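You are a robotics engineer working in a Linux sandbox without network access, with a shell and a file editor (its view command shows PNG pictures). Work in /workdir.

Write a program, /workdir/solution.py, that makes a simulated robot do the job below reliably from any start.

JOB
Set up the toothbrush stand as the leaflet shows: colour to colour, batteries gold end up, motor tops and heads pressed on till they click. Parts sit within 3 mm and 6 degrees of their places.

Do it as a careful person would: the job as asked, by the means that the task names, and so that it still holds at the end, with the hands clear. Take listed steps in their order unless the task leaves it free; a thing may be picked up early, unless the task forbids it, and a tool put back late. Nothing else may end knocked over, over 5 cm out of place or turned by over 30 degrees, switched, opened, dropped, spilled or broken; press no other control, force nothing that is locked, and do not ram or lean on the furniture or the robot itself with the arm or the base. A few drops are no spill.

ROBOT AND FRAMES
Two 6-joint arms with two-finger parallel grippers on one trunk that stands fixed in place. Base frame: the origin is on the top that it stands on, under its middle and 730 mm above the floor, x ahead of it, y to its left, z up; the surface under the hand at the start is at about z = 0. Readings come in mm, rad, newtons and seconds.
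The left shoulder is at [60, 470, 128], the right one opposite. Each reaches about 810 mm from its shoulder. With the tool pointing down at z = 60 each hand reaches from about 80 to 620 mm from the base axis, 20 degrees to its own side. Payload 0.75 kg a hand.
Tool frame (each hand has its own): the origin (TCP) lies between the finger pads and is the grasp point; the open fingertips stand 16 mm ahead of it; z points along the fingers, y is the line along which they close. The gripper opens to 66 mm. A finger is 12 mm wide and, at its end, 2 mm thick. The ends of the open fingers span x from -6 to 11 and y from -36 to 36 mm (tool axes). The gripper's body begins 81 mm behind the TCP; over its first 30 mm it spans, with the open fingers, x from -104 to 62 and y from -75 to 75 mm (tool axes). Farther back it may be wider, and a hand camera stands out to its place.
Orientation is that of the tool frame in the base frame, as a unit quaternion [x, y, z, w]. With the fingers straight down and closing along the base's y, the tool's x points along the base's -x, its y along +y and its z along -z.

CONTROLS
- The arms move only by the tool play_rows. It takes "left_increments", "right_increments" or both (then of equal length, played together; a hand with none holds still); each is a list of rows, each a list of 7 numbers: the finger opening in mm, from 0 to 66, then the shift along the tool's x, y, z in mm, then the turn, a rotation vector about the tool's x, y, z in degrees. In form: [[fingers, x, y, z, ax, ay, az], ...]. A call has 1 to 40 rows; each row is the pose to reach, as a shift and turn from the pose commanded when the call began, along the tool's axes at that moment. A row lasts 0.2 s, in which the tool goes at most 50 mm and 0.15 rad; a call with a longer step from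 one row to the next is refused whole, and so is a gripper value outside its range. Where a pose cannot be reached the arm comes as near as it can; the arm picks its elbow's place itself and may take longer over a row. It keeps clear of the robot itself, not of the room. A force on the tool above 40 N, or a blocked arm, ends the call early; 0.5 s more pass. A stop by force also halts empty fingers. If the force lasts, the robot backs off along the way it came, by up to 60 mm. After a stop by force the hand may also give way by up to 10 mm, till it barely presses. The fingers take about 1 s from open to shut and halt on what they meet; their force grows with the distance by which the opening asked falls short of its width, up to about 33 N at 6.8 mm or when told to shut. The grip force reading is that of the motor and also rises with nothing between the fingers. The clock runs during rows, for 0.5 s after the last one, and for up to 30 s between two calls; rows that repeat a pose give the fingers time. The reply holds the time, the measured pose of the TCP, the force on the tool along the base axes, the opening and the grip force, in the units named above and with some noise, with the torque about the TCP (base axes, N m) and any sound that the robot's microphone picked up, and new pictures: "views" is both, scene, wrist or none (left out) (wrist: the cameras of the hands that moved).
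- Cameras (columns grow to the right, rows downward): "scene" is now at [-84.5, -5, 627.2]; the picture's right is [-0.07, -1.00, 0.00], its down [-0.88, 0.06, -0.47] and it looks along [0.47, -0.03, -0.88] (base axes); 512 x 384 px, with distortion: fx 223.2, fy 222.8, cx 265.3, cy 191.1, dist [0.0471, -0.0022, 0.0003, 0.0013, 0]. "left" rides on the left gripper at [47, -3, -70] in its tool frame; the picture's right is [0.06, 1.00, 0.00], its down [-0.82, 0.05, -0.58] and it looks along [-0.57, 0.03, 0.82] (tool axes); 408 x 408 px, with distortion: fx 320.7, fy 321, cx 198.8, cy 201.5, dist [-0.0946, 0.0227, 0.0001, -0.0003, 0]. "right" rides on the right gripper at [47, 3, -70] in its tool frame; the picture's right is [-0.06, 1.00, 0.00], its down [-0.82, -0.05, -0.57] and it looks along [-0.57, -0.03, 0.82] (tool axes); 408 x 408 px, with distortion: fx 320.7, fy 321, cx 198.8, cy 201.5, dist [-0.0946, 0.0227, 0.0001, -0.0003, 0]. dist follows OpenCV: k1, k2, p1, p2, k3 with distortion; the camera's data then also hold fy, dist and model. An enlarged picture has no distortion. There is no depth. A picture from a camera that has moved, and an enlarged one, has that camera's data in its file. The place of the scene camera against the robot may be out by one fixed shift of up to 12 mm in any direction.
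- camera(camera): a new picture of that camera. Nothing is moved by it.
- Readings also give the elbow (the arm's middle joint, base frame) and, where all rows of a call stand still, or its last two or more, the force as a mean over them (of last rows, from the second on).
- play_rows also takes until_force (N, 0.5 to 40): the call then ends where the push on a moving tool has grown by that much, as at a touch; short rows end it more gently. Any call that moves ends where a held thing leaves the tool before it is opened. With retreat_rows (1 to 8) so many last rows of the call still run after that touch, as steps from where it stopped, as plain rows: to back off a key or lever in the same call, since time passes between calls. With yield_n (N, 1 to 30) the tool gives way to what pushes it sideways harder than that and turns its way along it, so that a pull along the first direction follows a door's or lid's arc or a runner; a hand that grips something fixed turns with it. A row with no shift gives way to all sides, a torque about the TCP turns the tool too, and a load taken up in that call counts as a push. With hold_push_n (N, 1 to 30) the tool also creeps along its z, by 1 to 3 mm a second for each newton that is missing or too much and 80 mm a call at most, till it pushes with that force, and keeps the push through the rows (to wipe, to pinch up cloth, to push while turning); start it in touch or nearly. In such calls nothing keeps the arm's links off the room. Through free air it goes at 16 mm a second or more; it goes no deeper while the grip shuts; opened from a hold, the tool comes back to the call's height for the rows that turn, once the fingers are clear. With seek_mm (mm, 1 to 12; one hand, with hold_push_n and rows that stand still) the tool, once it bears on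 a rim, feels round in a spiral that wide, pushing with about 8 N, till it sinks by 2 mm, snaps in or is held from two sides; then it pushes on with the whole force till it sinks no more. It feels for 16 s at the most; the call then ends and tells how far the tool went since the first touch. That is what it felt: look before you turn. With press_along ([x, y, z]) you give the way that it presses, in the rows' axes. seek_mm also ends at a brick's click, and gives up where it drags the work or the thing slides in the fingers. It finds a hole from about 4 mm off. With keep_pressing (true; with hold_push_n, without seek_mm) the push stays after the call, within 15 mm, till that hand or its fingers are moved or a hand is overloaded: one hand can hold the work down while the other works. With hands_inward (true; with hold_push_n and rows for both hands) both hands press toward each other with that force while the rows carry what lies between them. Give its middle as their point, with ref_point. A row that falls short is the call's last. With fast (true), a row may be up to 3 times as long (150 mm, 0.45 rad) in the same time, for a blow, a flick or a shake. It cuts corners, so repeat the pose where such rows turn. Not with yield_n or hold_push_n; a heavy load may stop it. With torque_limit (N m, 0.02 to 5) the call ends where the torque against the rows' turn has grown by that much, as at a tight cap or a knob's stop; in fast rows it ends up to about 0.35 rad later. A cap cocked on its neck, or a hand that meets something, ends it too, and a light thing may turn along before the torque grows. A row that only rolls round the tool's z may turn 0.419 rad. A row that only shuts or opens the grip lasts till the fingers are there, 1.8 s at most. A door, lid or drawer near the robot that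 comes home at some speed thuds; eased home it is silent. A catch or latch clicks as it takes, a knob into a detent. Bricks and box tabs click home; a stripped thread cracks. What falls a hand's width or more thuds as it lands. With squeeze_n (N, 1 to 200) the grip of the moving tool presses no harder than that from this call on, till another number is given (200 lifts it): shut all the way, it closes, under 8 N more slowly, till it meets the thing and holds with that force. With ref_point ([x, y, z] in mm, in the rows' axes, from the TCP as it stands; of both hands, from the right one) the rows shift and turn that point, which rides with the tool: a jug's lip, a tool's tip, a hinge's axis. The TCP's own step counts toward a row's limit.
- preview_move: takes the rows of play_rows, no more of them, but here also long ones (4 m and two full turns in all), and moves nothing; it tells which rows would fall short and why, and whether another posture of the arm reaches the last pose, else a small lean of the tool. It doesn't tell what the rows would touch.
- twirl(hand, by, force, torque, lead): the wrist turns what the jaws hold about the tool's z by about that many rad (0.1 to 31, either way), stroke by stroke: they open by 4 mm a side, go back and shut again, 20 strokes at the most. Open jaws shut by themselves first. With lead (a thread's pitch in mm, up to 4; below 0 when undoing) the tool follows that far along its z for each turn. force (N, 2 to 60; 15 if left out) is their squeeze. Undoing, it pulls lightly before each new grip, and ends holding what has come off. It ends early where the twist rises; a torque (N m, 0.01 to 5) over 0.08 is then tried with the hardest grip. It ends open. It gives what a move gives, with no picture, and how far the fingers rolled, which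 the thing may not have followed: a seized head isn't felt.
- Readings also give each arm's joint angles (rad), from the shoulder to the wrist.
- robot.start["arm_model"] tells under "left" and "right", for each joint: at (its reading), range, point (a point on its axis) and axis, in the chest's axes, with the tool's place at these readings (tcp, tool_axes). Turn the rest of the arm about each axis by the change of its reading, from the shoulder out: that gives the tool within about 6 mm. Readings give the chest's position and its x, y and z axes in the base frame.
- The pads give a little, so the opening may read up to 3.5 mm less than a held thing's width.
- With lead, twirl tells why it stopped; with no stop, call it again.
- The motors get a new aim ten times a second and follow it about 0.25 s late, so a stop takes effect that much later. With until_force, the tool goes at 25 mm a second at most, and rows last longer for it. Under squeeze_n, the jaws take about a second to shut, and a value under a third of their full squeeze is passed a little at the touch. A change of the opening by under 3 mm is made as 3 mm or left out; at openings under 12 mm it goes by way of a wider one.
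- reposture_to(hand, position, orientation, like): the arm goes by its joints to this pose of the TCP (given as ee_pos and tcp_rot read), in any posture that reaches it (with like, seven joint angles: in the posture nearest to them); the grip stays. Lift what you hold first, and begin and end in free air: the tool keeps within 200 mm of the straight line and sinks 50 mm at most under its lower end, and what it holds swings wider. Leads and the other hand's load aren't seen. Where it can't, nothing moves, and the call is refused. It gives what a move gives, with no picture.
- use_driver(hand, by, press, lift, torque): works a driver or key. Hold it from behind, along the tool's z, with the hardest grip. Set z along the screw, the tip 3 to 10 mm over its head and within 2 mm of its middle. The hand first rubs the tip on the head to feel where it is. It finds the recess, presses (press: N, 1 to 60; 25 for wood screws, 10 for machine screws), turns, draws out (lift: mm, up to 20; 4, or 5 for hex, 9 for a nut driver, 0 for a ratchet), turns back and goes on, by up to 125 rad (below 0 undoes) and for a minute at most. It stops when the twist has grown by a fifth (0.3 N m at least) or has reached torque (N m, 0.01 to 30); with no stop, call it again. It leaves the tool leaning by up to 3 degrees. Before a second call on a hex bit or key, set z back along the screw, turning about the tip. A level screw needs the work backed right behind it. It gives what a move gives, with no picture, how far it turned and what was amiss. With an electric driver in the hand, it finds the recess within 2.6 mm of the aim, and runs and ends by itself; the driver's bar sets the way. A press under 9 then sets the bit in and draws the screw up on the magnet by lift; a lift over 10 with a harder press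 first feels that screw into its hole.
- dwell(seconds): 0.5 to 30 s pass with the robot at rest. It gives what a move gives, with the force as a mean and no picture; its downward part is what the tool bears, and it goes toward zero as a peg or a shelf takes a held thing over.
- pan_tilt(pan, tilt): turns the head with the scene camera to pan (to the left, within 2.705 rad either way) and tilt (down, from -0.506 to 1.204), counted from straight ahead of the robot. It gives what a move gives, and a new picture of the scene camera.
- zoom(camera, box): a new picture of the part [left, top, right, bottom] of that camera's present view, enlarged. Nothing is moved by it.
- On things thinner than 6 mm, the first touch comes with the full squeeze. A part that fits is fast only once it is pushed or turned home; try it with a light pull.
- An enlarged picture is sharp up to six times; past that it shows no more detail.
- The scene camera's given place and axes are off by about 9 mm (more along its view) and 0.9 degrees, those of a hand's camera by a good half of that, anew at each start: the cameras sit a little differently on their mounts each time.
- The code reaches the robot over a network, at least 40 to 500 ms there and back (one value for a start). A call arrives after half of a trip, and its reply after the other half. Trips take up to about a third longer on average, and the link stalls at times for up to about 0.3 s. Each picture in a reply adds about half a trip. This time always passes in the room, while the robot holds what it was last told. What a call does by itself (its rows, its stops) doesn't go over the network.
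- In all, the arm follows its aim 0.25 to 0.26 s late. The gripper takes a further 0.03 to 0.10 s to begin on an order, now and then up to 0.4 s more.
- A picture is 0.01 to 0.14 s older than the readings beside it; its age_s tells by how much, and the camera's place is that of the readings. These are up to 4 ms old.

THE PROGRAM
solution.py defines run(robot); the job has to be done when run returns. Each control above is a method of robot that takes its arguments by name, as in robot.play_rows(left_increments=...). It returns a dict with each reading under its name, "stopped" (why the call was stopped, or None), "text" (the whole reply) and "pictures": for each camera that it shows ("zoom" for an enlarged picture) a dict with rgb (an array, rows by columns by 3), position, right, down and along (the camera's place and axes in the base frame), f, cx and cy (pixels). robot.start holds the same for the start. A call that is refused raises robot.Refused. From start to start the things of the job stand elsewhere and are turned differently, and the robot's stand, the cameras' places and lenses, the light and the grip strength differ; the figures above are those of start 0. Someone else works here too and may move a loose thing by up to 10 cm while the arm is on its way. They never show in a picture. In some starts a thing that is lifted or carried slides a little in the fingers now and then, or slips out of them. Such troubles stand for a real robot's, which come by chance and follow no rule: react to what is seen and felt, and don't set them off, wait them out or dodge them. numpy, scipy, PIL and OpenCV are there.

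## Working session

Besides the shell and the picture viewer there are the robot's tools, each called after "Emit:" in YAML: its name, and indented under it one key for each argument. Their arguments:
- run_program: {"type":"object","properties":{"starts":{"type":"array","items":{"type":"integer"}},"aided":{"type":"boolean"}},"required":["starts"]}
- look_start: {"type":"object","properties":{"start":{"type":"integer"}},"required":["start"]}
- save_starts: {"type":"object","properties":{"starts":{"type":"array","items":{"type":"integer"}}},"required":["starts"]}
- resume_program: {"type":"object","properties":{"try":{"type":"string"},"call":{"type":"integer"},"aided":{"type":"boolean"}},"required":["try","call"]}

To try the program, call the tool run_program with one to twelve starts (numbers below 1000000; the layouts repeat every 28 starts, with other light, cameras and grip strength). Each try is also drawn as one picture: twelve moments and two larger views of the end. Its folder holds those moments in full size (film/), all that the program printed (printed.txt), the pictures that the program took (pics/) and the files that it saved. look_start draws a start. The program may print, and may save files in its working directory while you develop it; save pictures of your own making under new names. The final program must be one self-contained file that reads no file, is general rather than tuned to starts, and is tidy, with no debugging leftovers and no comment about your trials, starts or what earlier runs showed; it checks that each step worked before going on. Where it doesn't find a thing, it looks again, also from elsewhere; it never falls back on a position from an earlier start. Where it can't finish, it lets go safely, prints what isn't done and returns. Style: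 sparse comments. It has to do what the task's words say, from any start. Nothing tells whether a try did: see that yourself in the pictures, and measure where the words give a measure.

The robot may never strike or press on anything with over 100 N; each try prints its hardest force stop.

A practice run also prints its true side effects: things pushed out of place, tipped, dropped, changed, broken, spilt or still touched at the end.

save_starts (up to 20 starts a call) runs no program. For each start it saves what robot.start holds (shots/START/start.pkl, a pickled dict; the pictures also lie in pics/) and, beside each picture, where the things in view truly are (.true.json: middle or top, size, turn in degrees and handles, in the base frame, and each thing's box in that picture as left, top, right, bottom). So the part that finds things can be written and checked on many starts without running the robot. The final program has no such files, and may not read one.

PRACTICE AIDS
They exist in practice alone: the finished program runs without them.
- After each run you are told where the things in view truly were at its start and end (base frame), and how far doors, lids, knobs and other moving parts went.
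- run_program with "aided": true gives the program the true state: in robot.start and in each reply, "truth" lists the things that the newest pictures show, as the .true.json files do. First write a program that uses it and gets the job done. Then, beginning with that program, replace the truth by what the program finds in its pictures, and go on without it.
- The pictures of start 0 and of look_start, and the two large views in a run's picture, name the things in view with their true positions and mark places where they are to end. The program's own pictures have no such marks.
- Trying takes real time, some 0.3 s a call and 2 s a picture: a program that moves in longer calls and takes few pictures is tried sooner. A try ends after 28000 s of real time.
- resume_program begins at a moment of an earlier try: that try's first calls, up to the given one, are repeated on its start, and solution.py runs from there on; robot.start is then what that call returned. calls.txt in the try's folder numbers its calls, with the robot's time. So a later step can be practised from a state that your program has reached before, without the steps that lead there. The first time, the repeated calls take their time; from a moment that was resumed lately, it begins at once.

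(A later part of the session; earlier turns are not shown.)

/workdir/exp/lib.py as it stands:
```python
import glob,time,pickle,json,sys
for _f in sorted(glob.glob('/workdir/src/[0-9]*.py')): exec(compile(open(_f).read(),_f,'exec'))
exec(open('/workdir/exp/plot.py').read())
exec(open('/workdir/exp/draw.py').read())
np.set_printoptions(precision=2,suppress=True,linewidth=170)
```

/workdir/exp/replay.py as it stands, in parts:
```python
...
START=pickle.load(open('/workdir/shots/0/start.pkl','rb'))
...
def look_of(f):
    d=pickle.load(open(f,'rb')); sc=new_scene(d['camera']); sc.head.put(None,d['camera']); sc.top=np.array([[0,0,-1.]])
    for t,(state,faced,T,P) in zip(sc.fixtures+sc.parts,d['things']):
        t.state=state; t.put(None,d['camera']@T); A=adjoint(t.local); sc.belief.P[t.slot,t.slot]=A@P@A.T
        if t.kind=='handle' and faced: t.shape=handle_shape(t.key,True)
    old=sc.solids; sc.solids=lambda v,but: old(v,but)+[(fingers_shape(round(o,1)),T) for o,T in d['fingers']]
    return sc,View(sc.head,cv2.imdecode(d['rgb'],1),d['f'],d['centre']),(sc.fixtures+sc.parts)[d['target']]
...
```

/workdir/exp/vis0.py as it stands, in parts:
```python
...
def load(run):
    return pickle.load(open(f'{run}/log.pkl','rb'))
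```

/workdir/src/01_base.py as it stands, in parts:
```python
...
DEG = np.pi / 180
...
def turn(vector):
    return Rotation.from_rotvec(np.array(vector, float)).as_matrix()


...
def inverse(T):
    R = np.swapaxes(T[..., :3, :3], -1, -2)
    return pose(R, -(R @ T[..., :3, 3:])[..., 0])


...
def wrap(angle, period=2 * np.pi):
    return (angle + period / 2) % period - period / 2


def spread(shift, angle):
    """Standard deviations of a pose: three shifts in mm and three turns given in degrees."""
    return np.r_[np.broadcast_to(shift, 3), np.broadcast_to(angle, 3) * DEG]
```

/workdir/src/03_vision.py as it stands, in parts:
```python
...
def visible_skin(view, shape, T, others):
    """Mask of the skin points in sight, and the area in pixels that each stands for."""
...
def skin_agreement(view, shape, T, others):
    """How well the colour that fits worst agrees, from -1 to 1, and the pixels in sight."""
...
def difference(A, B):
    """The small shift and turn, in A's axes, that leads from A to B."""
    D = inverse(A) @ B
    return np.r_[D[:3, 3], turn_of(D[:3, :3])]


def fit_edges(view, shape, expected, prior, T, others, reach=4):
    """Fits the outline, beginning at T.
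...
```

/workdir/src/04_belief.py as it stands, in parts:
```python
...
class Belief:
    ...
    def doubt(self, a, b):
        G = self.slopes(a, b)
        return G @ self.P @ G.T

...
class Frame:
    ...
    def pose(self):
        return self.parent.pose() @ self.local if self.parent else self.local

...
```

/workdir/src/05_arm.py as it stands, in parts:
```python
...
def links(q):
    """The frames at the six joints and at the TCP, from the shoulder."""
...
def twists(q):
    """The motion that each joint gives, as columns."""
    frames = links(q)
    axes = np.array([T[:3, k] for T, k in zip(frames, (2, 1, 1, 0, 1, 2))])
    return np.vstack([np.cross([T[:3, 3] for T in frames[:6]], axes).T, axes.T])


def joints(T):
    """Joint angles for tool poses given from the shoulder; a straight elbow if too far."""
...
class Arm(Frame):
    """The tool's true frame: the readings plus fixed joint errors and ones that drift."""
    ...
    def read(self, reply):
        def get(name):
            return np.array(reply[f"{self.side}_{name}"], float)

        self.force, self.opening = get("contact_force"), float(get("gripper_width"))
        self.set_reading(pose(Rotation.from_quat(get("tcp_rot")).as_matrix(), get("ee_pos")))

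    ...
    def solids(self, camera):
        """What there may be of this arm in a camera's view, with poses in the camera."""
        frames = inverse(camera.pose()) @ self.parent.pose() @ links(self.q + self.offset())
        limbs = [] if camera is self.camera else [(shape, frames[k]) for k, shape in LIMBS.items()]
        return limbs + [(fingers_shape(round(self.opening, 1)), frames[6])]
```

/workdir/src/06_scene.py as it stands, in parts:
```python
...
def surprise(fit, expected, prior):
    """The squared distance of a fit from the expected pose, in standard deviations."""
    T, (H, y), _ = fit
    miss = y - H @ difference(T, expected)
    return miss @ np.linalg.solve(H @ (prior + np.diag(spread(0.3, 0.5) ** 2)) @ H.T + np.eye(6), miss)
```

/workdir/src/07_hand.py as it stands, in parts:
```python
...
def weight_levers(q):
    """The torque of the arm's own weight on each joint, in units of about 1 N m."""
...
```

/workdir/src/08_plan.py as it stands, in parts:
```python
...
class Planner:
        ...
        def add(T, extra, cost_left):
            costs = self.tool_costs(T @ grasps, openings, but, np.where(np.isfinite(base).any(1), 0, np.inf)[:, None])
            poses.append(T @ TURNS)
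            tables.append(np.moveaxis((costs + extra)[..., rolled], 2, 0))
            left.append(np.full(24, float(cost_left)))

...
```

View /tmp/a.png

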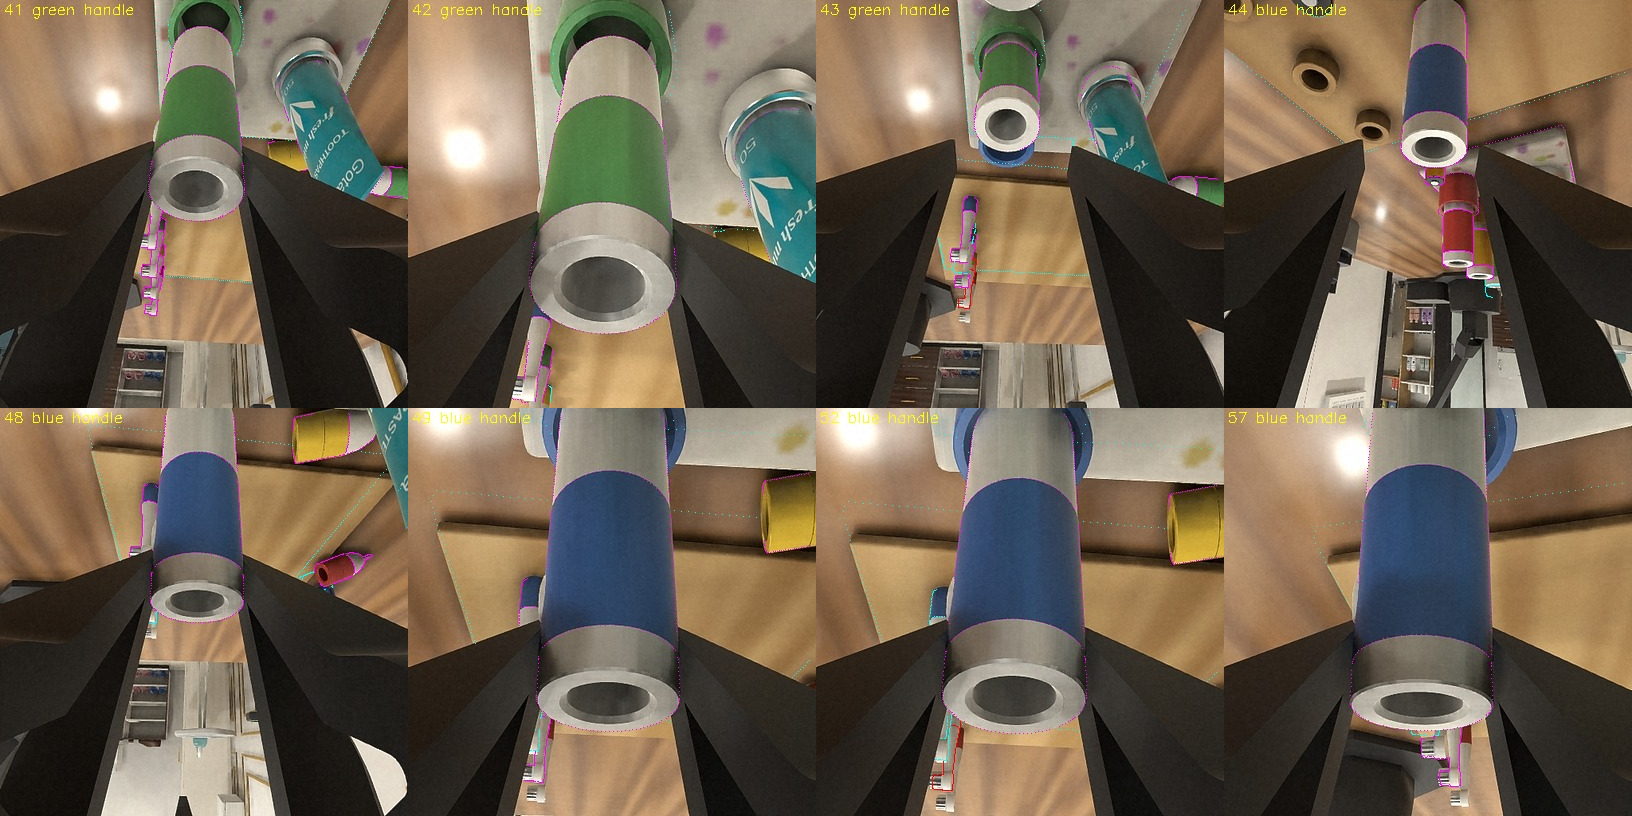

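```bash
cd /workdir; cat > /tmp/t1.py <<'E'
exec(open('/workdir/exp/replay.py').read())
for n in (41,42,43,48,49,52):
    sc,v,t=look_of('runs/015_start0/l%03d.pkl'%n)
    th=sc.stand; T=inverse(v.camera.pose())@th.pose(); others=sc.solids(v,th)
    mask,area=visible_skin(v,th.shape,T,others); share=area[mask].sum()/area[area>0].sum()
    P=sc.belief.doubt(v.camera,th)
    fit=fit_edges(v,th.shape,T,P,T,others,6)
    print(n,'area %d share %.2f'%(area[mask].sum(),share),'sd',np.sqrt(np.diag(P))/spread(1,1), None if fit is None else ('found %.2f'%fit[2], difference(T,fit[0])/spread(1,1), skin_agreement(v,th.shape,fit[0],others), surprise(fit,T,P)))
E
python3 /tmp/t1.py; cat exp/draw.py mont.py; sed -n '1,40p' runs/015_start0/dbg.txt | sed 's/  */ /g' | cut -c1-200
```

```text
41 area 16995 share 0.04 sd [3.18 3.54 5.28 0.71 0.43 0.36] ('found 0.96', array([ 0.37,  1.26,  0.05,  0.08, -0.07, -0.02]), (np.float64(0.875337552468425), np.float64(14199.078276190527)), np.float64(0.4003328429920632))
42 area 35219 share 0.02 sd [0.91 1.13 1.6  0.24 0.17 0.13] ('found 0.95', array([ 0.03, -0.13, -0.94, -0.09, -0.01, -0.04]), (np.float64(1.0), np.float64(28278.221309984398)), np.float64(3.2141323651487155))
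43 area 20823 share 0.06 sd [1.66 2.04 3.   0.4  0.26 0.21] ('found 0.98', array([-1.32, -0.25, -1.43, -0.07,  0.03, -0.01]), (np.float64(0.8813979275446713), np.float64(18648.46704924561)), np.float64(1.7189586971680033))
48 area 755 share 0.00 sd [3.17 3.51 5.33 0.71 0.44 0.34] None
49 area 3528 share 0.00 sd [1.46 1.97 2.48 0.31 0.33 0.27] ('found 0.13', array([-0.29,  0.01,  1.47, -0.11,  0.04,  0.04]), (0.15, np.float64(3538.031303563427)), np.float64(1.3845400871461293))
52 area 9766 share 0.00 sd [1.47 2.01 2.34 0.31 0.29 0.2 ] ('found 0.23', array([ 0.62, -5.03,  1.94, -0.65, -0.23, -0.04]), (np.float64(1.0), np.float64(12607.60636673738)), np.float64(8.301516273416896))
def canvas(view,k=1):
    im=np.clip(view.rgb**2-8+.5,0,255).astype(np.uint8)
    return cv2.resize(im,None,fx=k,fy=k,interpolation=cv2.INTER_CUBIC) if k!=1 else im
def draw(im,view,shape,T,others=[],col=(255,0,255),k=1):
    pts=model_edges(view,shape,T,others)[0]
    for u in (view.project(apply(T,pts))+.5)*k-.5:
        x,y=int(u[0]+.5),int(u[1]+.5); im[y:y+1+(k>1),x:x+1+(k>1)]=col
PAL=np.array([(120,80,50),(200,170,110),(255,255,255),(0,0,0),(255,0,0),(255,255,0),(0,200,0),(0,0,255),(0,200,200),(255,128,0),(255,0,255),(128,128,128)],np.uint8)
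def classes(view):
    best=np.where(AGREEMENT.max(1)>0.2,(AGREEMENT+np.arange(12)*0).argmax(1),11); return PAL[best[view.cell]]
def undistorted(camera,p):
    K=np.array([[p['f'],0,p['cx']],[0,p.get('fy',p['f']),p['cy']],[0,0,1]]);K2=K.copy();K2[1,1]=p['f']
    m=cv2.initUndistortRectifyMap(K,np.array(p.get('dist',np.zeros(5)),float),None,K2,p['rgb'].shape[1::-1],cv2.CV_32FC1)
    return View(camera,cv2.remap(p['rgb'],*m,cv2.INTER_CUBIC,borderMode=cv2.BORDER_REPLICATE),p['f'],(p['cx'],p['cy']))
import sys
from PIL import Image
def mont(files,out,cols=2,scale=1.0):
    ims=[Image.open(f).convert('RGB') for f in files]
    ims=[i.resize((int(i.width*scale),int(i.height*scale)),Image.LANCZOS) for i in ims]
    w=max(i.width for i in ims);h=max(i.height for i in ims)
    rows=(len(ims)+cols-1)//cols
    M=Image.new('RGB',(w*cols,h*rows))
    for k,i in enumerate(ims): M.paste(i,((k%cols)*w,(k//cols)*h))
    M.save(out)
if __name__=='__main__':
    mont(sys.argv[4:],sys.argv[1],int(sys.argv[2]),float(sys.argv[3]))
17 survey 1 missing []
19 v2 True d [ 2. 23.7 -4. 2.5 1.5 1.3] cam 10.1 n10
21 v3 True d [0.3 0.3 1.5 0.2 0.1 0.3] cam 3.5 n4
23 v4 True d [ 1.4 -1.9 1.3 -0.2 0.1 0. ] cam 2.2 n8
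23 calibrated 3 [-1.3 -0.7 0.6 0.5 -2.2 -0.1] [-0.1 0.8 3. ]
26 v5 True d [-7.7 9.1 -4. 1.2 2. -0.8] cam 5.7 n12
28 v6 True d [0.3 1.3 1.3 0.2 0.4 0. ] cam 2.0 n4
30 v7 True d [-1.6 0.3 -0.5 -0.1 0.1 0.1] cam 0.8 n3
30 calibrated 3 [ 0.8 -0.2 0.5 -1.9 0.1 -0.9] [ 3. -5.1 -4.6]
30 ===== beaker 40s
30 plan beaker cost 0.3 left tilt 0 at 57 room 20.0
33 v8 True d [-4.4 -1.9 -0. -0.3 0.5 0.7] cam 2.3 n2
33 plan beaker cost 0.3 left tilt 0 at 57 room 20.0
35 v9 True d [-0.7 -0.3 -0.1 -0.1 0.1 0. ] cam 0.6 n1
37 v10 True d [-0.6 -0.1 0.2 -0. 0.1 -0. ] cam 0.5 n1
37 at grasp [ 0.1 0.3 1.2 -0. 0. -0.1]
38 closed 52.6 want 54.1 16.0
40 v11 True d [ 0.5 0.3 0.5 -1.3 0.4 0. ] cam 0.0 n1
40 goes to 0 [302.5 30.4 17. ] left 0.1
42 v12 True d [-0. -0.1 -0. -0.2 -0. -0. ] cam 3.7 n2
44 v13 True d [ 0. -0. 0. -0.1 -0. -0. ] cam 0.0 n1
44 hover [-0.5 -0.3 14.3 -0. 0.3 0.4]
45 entered [-0.2 -0.8 0.9 -0.1 0.2 -0.3] [0.6 0.3 2.3]
46 down [ 0.1 -0.8 -2. -0.1 0. -0.1] [ 2.1 -2.8 5.7]
49 v14 True d [-0.9 0.6 -1.2 0.6 -0.7 -0.1] cam 0.7 n2
49 SET beaker [ 0. -0.2 -3.1 1.2 0.2 120. ]
49 ===== tube 55s
49 plan tube cost 0.5 right tilt 0 at 84 room 20.0
52 v15 True d [ 2.1 -0.6 -1.1 0. -0.4 0.3] cam 2.0 n10
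52 plan tube cost 0.4 right tilt 0 at 84 room 20.0
54 v16 True d [ 0.4 0.3 -0.2 0.1 -0.2 0.2] cam 0.4 n4
57 v17 True d [ 0.2 -0. 0.2 -0. -0.1 -0. ] cam 0.3 n3
58 at grasp [ 0.4 -1. -1. 0.4 -0.2 0.1]
59 closed 38.5 want 42.1 18.4
61 v18 True d [ 1.5 0.8 0.2 1.1 -0.3 0.2] cam 1.4 n5
61 goes to 0 [303.6 -75.7 16.9] left 0.0
63 v19 True d [-0. 0. -0.1 0. 0. 0. ] cam 3.1 n4
65 v20 True d [ 0. 0. -0. 0. -0. -0.] cam 0.7 n3
65 hover [-0.6 -0.1 22.5 0.1 0.2 0.1]
66 entered [-0.6 0. 8.2 0.1 0.2 0.2] [0.7 0.9 3.9]
```

```bash
cd /workdir; (time python3 exp/t_shape.py top 015) 2>&1 | grep -v '^$\|user\|sys'; python3 exp/t_shape.py head 015; python3 exp/t_shape.py tube 015 013;  python3 exp/t_shape.py beaker 015 013
```

```text
50 looks
z 0.0 dz 0.34(0.17) dr 0.20(0.05) 
z 29.0 dz -0.17(0.14) dr 0.15(0.04) 
z 38.0 dz 0.48(0.17) dr -0.07(0.06) 
z 45.0 dz -0.08(0.14) dr 0.18(0.04) 
z 59.0 dz 0.33(0.15) dr 0.19(0.04) 
grown px 0.23, median miss mm 0.081
real	0m13.678s
3 looks
z 0.0 dz -0.71(0.67) dr -0.33(0.24) 
z 16.0 dz 0.72(0.56) dr -0.10(0.20) 
z 35.0 dz 0.05(0.82) dr 0.14(0.21) 
z 53.0 dz -0.22(0.58) dr -0.41(0.23) 
z 66.0 dz 0.17(0.58) dr -0.55(0.39) 
grown px 0.07, median miss mm 0.148
12 looks
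z 0.0 dz -0.09(0.97) dr 0.14(0.34) dry 0.25(0.30)
z 16.0 dz 0.24(0.78) dr -0.14(0.25) dry 0.35(0.29)
z 40.0 dz -0.16(0.96) dr -0.23(0.37) dry 0.01(0.22)
z 63.0 dz 0.06(0.83) dr -0.22(0.49) dry -0.14(0.21)
z 87.0 dz -0.02(0.98) dr -0.03(0.69) dry -0.14(0.19)
z 110.0 dz 0.00(0.49) dr 0.00(0.28) dry 0.18(0.19)
grown px -0.09, median miss mm 0.122
15 looks
z 0.0 dz 0.55(0.85) dr -0.43(0.18) 
z 75.0 dz -0.00(0.42) dr -0.02(0.15) 
grown px 1.52, median miss mm 0.118
```

```bash
cd /workdir; cat > exp/t_kp.py <<'E'
exec(open('/workdir/exp/replay.py').read())
f=open('runs/015_start0/log.pkl','rb'); L=[]
while True:
    try: L.append(pickle.load(f))
    except EOFError: break
B=Belief(); arms={s:Arm(B,START,s) for s in('left','right')}; aim={}; rows=[]
for n,(name,k,r) in enumerate(L):
    if name=='reposture_to': aim[k['hand']]=pose(Rotation.from_quat(k['orientation']).as_matrix(),k['position'])
    if name=='play_rows':
        s='left' if 'left_increments' in k else 'right'; row=np.array(k[s+'_increments'][-1]); aim[s]=aim[s]@pose(turn(row[4:]*DEG),row[1:4])
        if r['stopped']: continue
        a=arms[s]; a.read(r); qa=joints(inverse(a.mount)@aim[s]); tw=twists(a.q); p=links(a.q)[-1][:3,3]
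        F=np.array(r[s+'_contact_force']); M=np.array(r[s+'_moment'])*1000
        tau=-(tw[:3].T@F+tw[3:].T@(M+np.cross(p,F)))
        rows.append((n+1,s=='left',*(wrap(qa-a.q)/DEG),*(tau/1000),*weight_levers(a.q)))
R=np.array(rows)
for j in range(6):
    A=np.c_[R[:,8+j],R[:,14+j],np.ones(len(R))]; x,*_=np.linalg.lstsq(A,R[:,2+j],rcond=None)
    print(j,'kp %.1f Nm/rad'%(1/x[0]/DEG),'sag %.3f bias %.3f'%tuple(x[1:]),'res %.3f'%np.std(A@x-R[:,2+j]),'range',R[:,8+j].min().round(2),R[:,8+j].max().round(2))
print(R[R[:,0]>368][:,:14])
E
python3 exp/t_kp.py | head -70;  sed -n '/^403 =====/,$p' runs/015_start0/dbg.txt | grep ' F \|tau' | sed 's/  */ /g' | cut -c1-200
```

```text
0 kp 128.3 Nm/rad sag 0.000 bias 0.037 res 0.263 range -1.67 3.3
1 kp 231.4 Nm/rad sag -0.109 bias -0.101 res 0.387 range -3.07 15.29
2 kp 261.1 Nm/rad sag -0.161 bias 0.125 res 0.258 range -4.42 11.06
3 kp 69.0 Nm/rad sag -0.735 bias 0.030 res 0.332 range -0.69 3.82
4 kp 9194.4 Nm/rad sag -0.127 bias -0.036 res 0.238 range -3.05 2.74
5 kp 23.1 Nm/rad sag 0.000 bias -0.007 res 0.260 range -0.18 0.55
[[369.     0.    -0.32  -0.5    0.25  -0.08  -0.47  -0.1   -0.3    2.5    1.62  -0.08  -0.11   0.01]
 [371.     0.     0.02  -0.66   0.07  -0.27  -0.3    0.12   0.02   2.17   0.7   -0.1   -0.49  -0.03]
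 [372.     0.     0.26  -0.19   0.27  -0.22   0.24   0.48   0.29   4.81   4.91   0.     1.32   0.09]
 [373.     0.    -0.49   1.18   0.11  -0.05   0.15   0.17  -0.37   7.39   3.65  -0.12  -0.91   0.15]
 [374.     0.    -0.46   1.33   0.71  -0.21  -0.1   -0.31  -0.75   8.79   4.45  -0.39  -1.    -0.09]
 [375.     0.    -0.45   1.22   1.15  -0.33  -0.12   0.19  -0.37  10.31   7.11  -0.41   0.28   0.01]
 [377.     0.     0.01  -1.15  -0.51   0.01   0.09   0.09   0.04   0.59   1.64   0.07   0.89   0.04]
 [378.     0.    -0.08  -1.74  -1.16   0.11   0.31   0.04   0.01  -2.14  -1.14   0.13   0.28   0.07]
 [380.     0.    -0.45  -1.19  -0.18   0.24  -0.17  -0.49  -0.36  -0.05   2.6   -0.4    1.6   -0.18]
 [382.     0.    -0.28  -1.09  -0.15  -0.27  -0.03   0.58   0.08  -0.06   2.07  -0.13   0.92   0.14]
 [384.     0.    -0.31  -0.27   0.11   0.38   0.4   -0.32  -0.31   1.05   1.39  -0.31  -0.41  -0.01]
 [386.     0.     0.44  -0.39  -0.69   0.35  -0.16  -0.29  -0.1    0.55  -1.32   0.29  -0.37  -0.04]
 [388.     0.     0.4   -0.34  -0.69   0.28  -0.01  -0.41   0.08   0.73  -1.23   0.22  -0.23  -0.06]
 [390.     0.    -0.37  -1.27   0.17   0.4    0.2   -0.59   0.34  -0.83   0.97  -0.32   0.45  -0.11]
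 [391.     0.     0.1   -0.86  -0.31   0.05  -0.1    0.33  -0.35  -0.19  -0.41   0.16  -0.11   0.06]
 [392.     0.    -0.17  -1.06  -1.03  -0.69   0.24   1.04  -0.56  -2.08  -1.94   0.48   0.37   0.07]
 [394.     0.     0.31  -0.25  -0.24  -0.2   -0.11   0.21   0.16   1.45   1.34   0.43  -0.02   0.08]
 [395.     0.     0.21  -0.32  -0.24  -0.    -0.23   0.02   0.37   0.93   0.96   0.34  -0.08   0.03]
 [397.     0.    -0.35  -0.37  -0.22  -0.1   -0.15   0.23  -0.14   1.33   1.44   0.38   0.14   0.08]
 [399.     0.     0.3   -0.13   0.4   -0.17  -0.44   0.52   0.23   2.71   2.62   0.89   0.01   0.12]
 [400.     0.    -0.21  -1.26  -1.12  -0.04   0.24  -0.35  -0.01  -1.71  -1.63  -0.47  -0.07  -0.08]
 [402.     0.     0.25  -0.3   -0.19   0.    -0.3    0.01   0.22   1.2    1.26   0.41   0.01   0.05]
 [403.     0.    -0.25  -0.12   0.08  -0.2   -0.21   0.51   0.01   1.97   1.57   0.51  -0.12   0.1 ]
 [405.     0.     0.02   0.07   0.09   0.97  -0.14  -0.03   0.31   2.68   2.53   0.93   0.09   0.1 ]
 [406.     0.     0.64   1.13   1.     2.99  -0.12  -0.14   1.21   6.68   5.7    2.29  -0.11   0.31]
 [407.     0.     1.19   1.89   1.68   3.02   0.04   0.08   1.89   8.98   8.13   2.91   0.14   0.24]
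 [408.     0.     1.46   2.01   2.14   3.19   0.35   0.05   1.95   8.98   9.2    3.06   0.65   0.17]
 [411.     0.     0.02  -1.17  -0.98   0.07  -0.01  -0.74  -0.07  -1.87  -1.36  -0.43   0.12  -0.13]
 [412.     0.    -0.45  -0.44  -1.18   0.03   0.1   -0.51  -0.39  -0.63  -0.83  -0.4    0.21  -0.12]
 [425.     0.     0.37  -0.28  -1.18   0.02   0.18  -0.56   0.45  -0.37  -2.84   0.16  -1.92  -0.12]
 [427.     0.    -0.32  -0.6   -0.14  -0.14   0.07  -0.58  -0.35   1.23   0.95  -0.45  -0.01  -0.08]
 [429.     0.     0.41  -1.89  -0.13  -0.05   0.24  -0.06   0.74   0.04   3.04  -0.15   2.23  -0.11]
 [431.     0.     0.32  -2.37   0.62   0.07  -0.52   0.54   1.14   0.08   2.92   0.15   2.03   0.14]
 [432.     0.    -0.39  -1.69  -0.24   0.16   0.32   0.39   0.22  -0.25   3.06  -0.14   2.34   0.12]
 [434.     0.     0.06  -1.38  -0.41  -0.06   0.15   0.16   0.33   0.2    0.78   0.02   0.51  -0.03]
 [435.     0.    -0.14  -2.15  -0.74   0.25   0.2    0.13   0.14  -1.83  -0.58   0.36   0.8    0.1 ]
 [437.     0.     0.28  -1.71   0.31   0.25  -0.59   0.09   0.58  -0.03   2.67   0.01   1.7    0.12]
 [439.     0.     0.38  -1.35  -0.07   0.11  -0.02   0.38   0.61  -0.27   2.56   0.2    1.73   0.17]
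 [441.     0.     0.36  -1.4   -0.12   0.07   0.22   0.58   0.46   0.12   2.76   0.08   1.7    0.16]
 [442.     0.    -0.05  -0.9   -0.41   0.17   0.19  -0.27   0.34  -0.19   1.02  -0.01   0.7    0.02]
 [443.     0.    -0.32  -1.36  -0.94  -0.09   0.13   0.5   -0.18  -1.63  -1.42   0.16   0.12   0.1 ]
 [445.     0.     0.33  -1.09  -0.93  -0.04   0.2   -0.25   0.26  -1.18  -0.08   0.01   0.69  -0.1 ]
 [447.     0.    -0.4   -0.25  -0.94   0.4    0.5    0.36  -0.94   0.04  -2.47   0.27  -1.46   0.12]
 [449.     0.     0.42  -0.5    0.03   0.16   0.06  -0.38  -0.05   0.86   0.66  -0.3   -0.27  -0.13]
 [451.     0.     0.19  -0.38   0.06   0.35   0.12  -0.45   0.73   1.1    0.59   0.22  -0.46  -0.13]
 [453.     0.    -0.49  -1.67  -0.25   0.15   0.14  -0.23   0.36  -1.19   1.18  -0.12   1.56  -0.13]
 [454.     0.    -0.06  -1.05  -0.32   0.17   0.21   0.04   0.24   0.07   0.29   0.01   0.25  -0.01]
 [455.     0.    -0.19  -1.6   -1.08   0.13   0.51   0.4   -0.01  -1.86  -0.67   0.5    1.01   0.09]
 [457.     0.     0.15  -0.22  -0.29  -0.67  -0.19   0.65   0.46   1.8    1.61   0.56   0.29   0.1 ]
 [459.     0.    -0.25  -0.39  -0.34  -0.41  -0.01   0.15  -0.45   1.36   0.7    0.08   0.03   0.05]
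 [461.     0.     0.44  -1.03  -0.22  -0.38  -0.09  -0.2   -0.25  -0.19   0.96   0.16   0.82  -0.02]
 [463.     0.     0.44  -1.51  -0.47  -0.46  -0.1    0.56  -0.3   -0.48   1.4    0.35   1.06   0.08]
 [465.     0.     0.37  -0.1   -0.22   0.04   0.08  -0.03  -0.17   3.13   2.21   0.59   0.26   0.1 ]
 [466.     0.    -0.05  -1.78  -1.21  -0.32   0.12   0.01   0.4   -2.98  -1.97  -0.42  -0.21  -0.08]
 [468.     0.     0.31  -0.41   0.21  -0.26  -0.45   0.77   0.73   2.33   2.05   0.76   0.29   0.11]
 [469.     0.    -0.22  -0.35  -0.39   0.15   0.22   0.14  -0.42   1.83   1.54   0.43   0.39   0.13]
 [471.     0.     0.3   -0.18   0.07   1.31   0.26   0.15  -0.31   4.02   3.95   1.22   1.12   0.23]
 [472.     0.     1.06   1.32   1.03   2.8    0.52  -0.06   0.65   9.88   8.04   2.59   1.48   0.28]
 [473.     0.     1.56   2.36   1.71   3.62   0.82   0.64   2.18  13.84   9.21   3.47   0.91   0.55]
 [474.     0.     2.11   3.12   2.54   3.66   0.94   0.68   3.3   15.29  11.06   3.82   1.66   0.48]]
404 tau/N [ -0. 399.7 332.2 94.4 4.7 -0.1]
405 F 6 [ -1.3 0.4 -0.3 2.4 -1.6 178.5] [1.3 0.6 6.8] dq [-0.1 -0.4 -0.2 2.2 0.2 -0. ] []
406 F 12 [ -2.1 -0.7 -1.8 3.9 -2.2 177.5] [ 3.6 -0.6 17.1] dq [-0.3 -0.4 -0.2 3.3 0.1 0.1] ['heard: snap']
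407 F 18 [ -5.5 -2.5 -3.9 7.7 -3.2 175.8] [ 5.7 0.5 23.2] dq [-0.9 -0.7 -0.4 6.5 0. -0.5] []
408 F 24 [-11. -4.3 -11.2 11.9 -4.2 173.1] [ 7. 4. 23.4] dq [-1.1 -0.3 -0.3 9.6 -0.2 0.3] []
470 tau/N [ -0. 554. 371.3 102.3 41.4 -0.2]
471 F 6 [ 0.8 1. -1.1 1.3 1. 14.2] [1.2 4.9 7.5] dq [-0.3 -0.2 -0.2 1.8 0.1 0. ] []
472 F 12 [-0.5 -0.7 -2.3 1.9 2.7 13.3] [ 2.9 5.2 18.4] dq [-0.7 -0.4 -0.2 3.7 0.1 -0.1] ['heard: snap']
473 F 18 [-3. -2.1 -2.7 3. 5. 11.8] [ 4.2 -1.4 25.6] dq [-1.2 -0.7 -0.3 6.4 0.2 -0.1] []
474 F 24 [-7.2 -3.6 -5.9 4. 8. 10. ] [ 7.3 1.5 28.3] dq [-1.7 -0.8 -0.6 9.8 0.5 -0.1] []
```

```bash
cd /workdir; python3 - <<'E'
import pickle,collections
f=open('runs/015_start0/log.pkl','rb'); L=[]
while True:
    try: L.append(pickle.load(f))
    except EOFError: break
seen=set()
for n,(name,k,r) in enumerate(L):
    key=(name,tuple(r.keys()))
    if key not in seen:
        seen.add(key); print(n+1,name,[a for a in r if not a.startswith(('left','right'))])
c=collections.Counter()
for n,(name,k,r) in enumerate(L):
    for l in r['text'].split('\n'):
        if not l.startswith(('left_','right_','t:','chest','head pan')): c[l[:110]]+=1
print([ (k,v) for k,v in c.most_common(400) if 'zoom' not in k and 'png' not in k][:20])
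print(L[-1][2]['t'])
E
ls runs/015_start0 | grep -v '^[lv][0-9]' | tr '\n' ' '; sed -n '328,333p' runs/015_start0/calls.txt | cut -c1-150
```

```text
1 reposture_to ['stopped', 'text', 't', 'chest position', 'chest axes', 'head pan, tilt']
2 play_rows ['stopped', 'text', 't', 'chest position', 'chest axes', 'head pan, tilt']
4 play_rows ['stopped', 'text', 't', 'chest position', 'chest axes', 'head pan, tilt']
5 pan_tilt ['stopped', 'text', 't', 'chest position', 'chest axes', 'head pan, tilt']
6 zoom ['stopped', 'text', '4.98 times; it has an f, cx and cy of its own']
7 zoom ['stopped', 'text', '4.96 times; it has an f, cx and cy of its own']
10 zoom ['stopped', 'text', '4.93 times; it has an f, cx and cy of its own']
11 zoom ['stopped', 'text', '4.97 times; it has an f, cx and cy of its own']
15 zoom ['stopped', 'text', '4.99 times; it has an f, cx and cy of its own']
19 zoom ['stopped', 'text', '0.93 times; it has an f, cx and cy of its own']
35 zoom ['stopped', 'text', '1.32 times; it has an f, cx and cy of its own']
37 zoom ['stopped', 'text', '1.33 times; it has an f, cx and cy of its own']
38 play_rows ['stopped', 'text', 't', 'chest position', 'chest axes', 'head pan, tilt']
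40 zoom ['stopped', 'text', '1.23 times; it has an f, cx and cy of its own']
44 zoom ['stopped', 'text', '1.42 times; it has an f, cx and cy of its own']
59 play_rows ['stopped', 'text', 't', 'chest position', 'chest axes', 'head pan, tilt']
179 zoom ['stopped', 'text', '4.92 times; it has an f, cx and cy of its own']
297 zoom ['stopped', 'text', '1.34 times; it has an f, cx and cy of its own']
303 zoom ['stopped', 'text', '1.24 times; it has an f, cx and cy of its own']
348 zoom ['stopped', 'text', '1.44 times; it has an f, cx and cy of its own']
373 play_rows ['stopped', 'text', 't', 'chest position', 'chest axes', 'head pan, tilt', 'heard']
409 play_rows ['stopped', 'text', 't', 'chest position', 'chest axes', 'head pan, tilt', 'stopped in row 8 (right hand)']
[('0.93 times; it has an f, cx and cy of its own', 69), ('1.42 times; it has an f, cx and cy of its own', 36), ("right joints allow a turn about the tool's z of: [2.094, -3.84]", 18), ('1.33 times; it has an f, cx and cy of its own', 16), ("left joints allow a turn about the tool's z of: [2.967, -2.967]", 14), ('1.23 times; it has an f, cx and cy of its own', 14), ('4.98 times; it has an f, cx and cy of its own', 13), ('1.32 times; it has an f, cx and cy of its own', 13), ("left joints allow a turn about the tool's z of: [3.665, -2.269]", 13), ("left joints allow a turn about the tool's z of: [2.094, -3.84]", 12), ('4.97 times; it has an f, cx and cy of its own', 11), ("left joints allow a turn about the tool's z of: [3.316, -2.618]", 11), ("right joints allow a turn about the tool's z of: [1.571, -4.363]", 10), ("right joints allow a turn about the tool's z of: [2.618, -3.316]", 10), ("right joints allow a turn about the tool's z of: [2.967, -2.967]", 9), ('4.99 times; it has an f, cx and cy of its own', 9), ("left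 joints allow a turn about the tool's z of: [2.618, -3.491]", 8), ("left joints allow a turn about the tool's z of: [2.618, -3.316]", 8), ("left joints allow a turn about the tool's z of: [4.538, -1.396]", 8), ("right joints allow a turn about the tool's z of: [2.443, -3.491]", 8)]
877.3
calls.txt dbg.txt film film.png log.pkl pics printed.txt solution.py state109.pkl state127.pkl state186.pkl state204.pkl state237.pkl state255.pkl state273.pkl state291.pkl state30.pkl state311.pkl state331.pkl state352.pkl state369.pkl state379.pkl state403.pkl state424.pkl state444.pkl state469.pkl state49.pkl state70.pkl state91.pkl 328 614.0 s play_rows
329 615.9 s play_rows
330 618.0 s play_rows
331 618.4 s zoom
332 626.4 s play_rows
333 630.3 s play_rows
```

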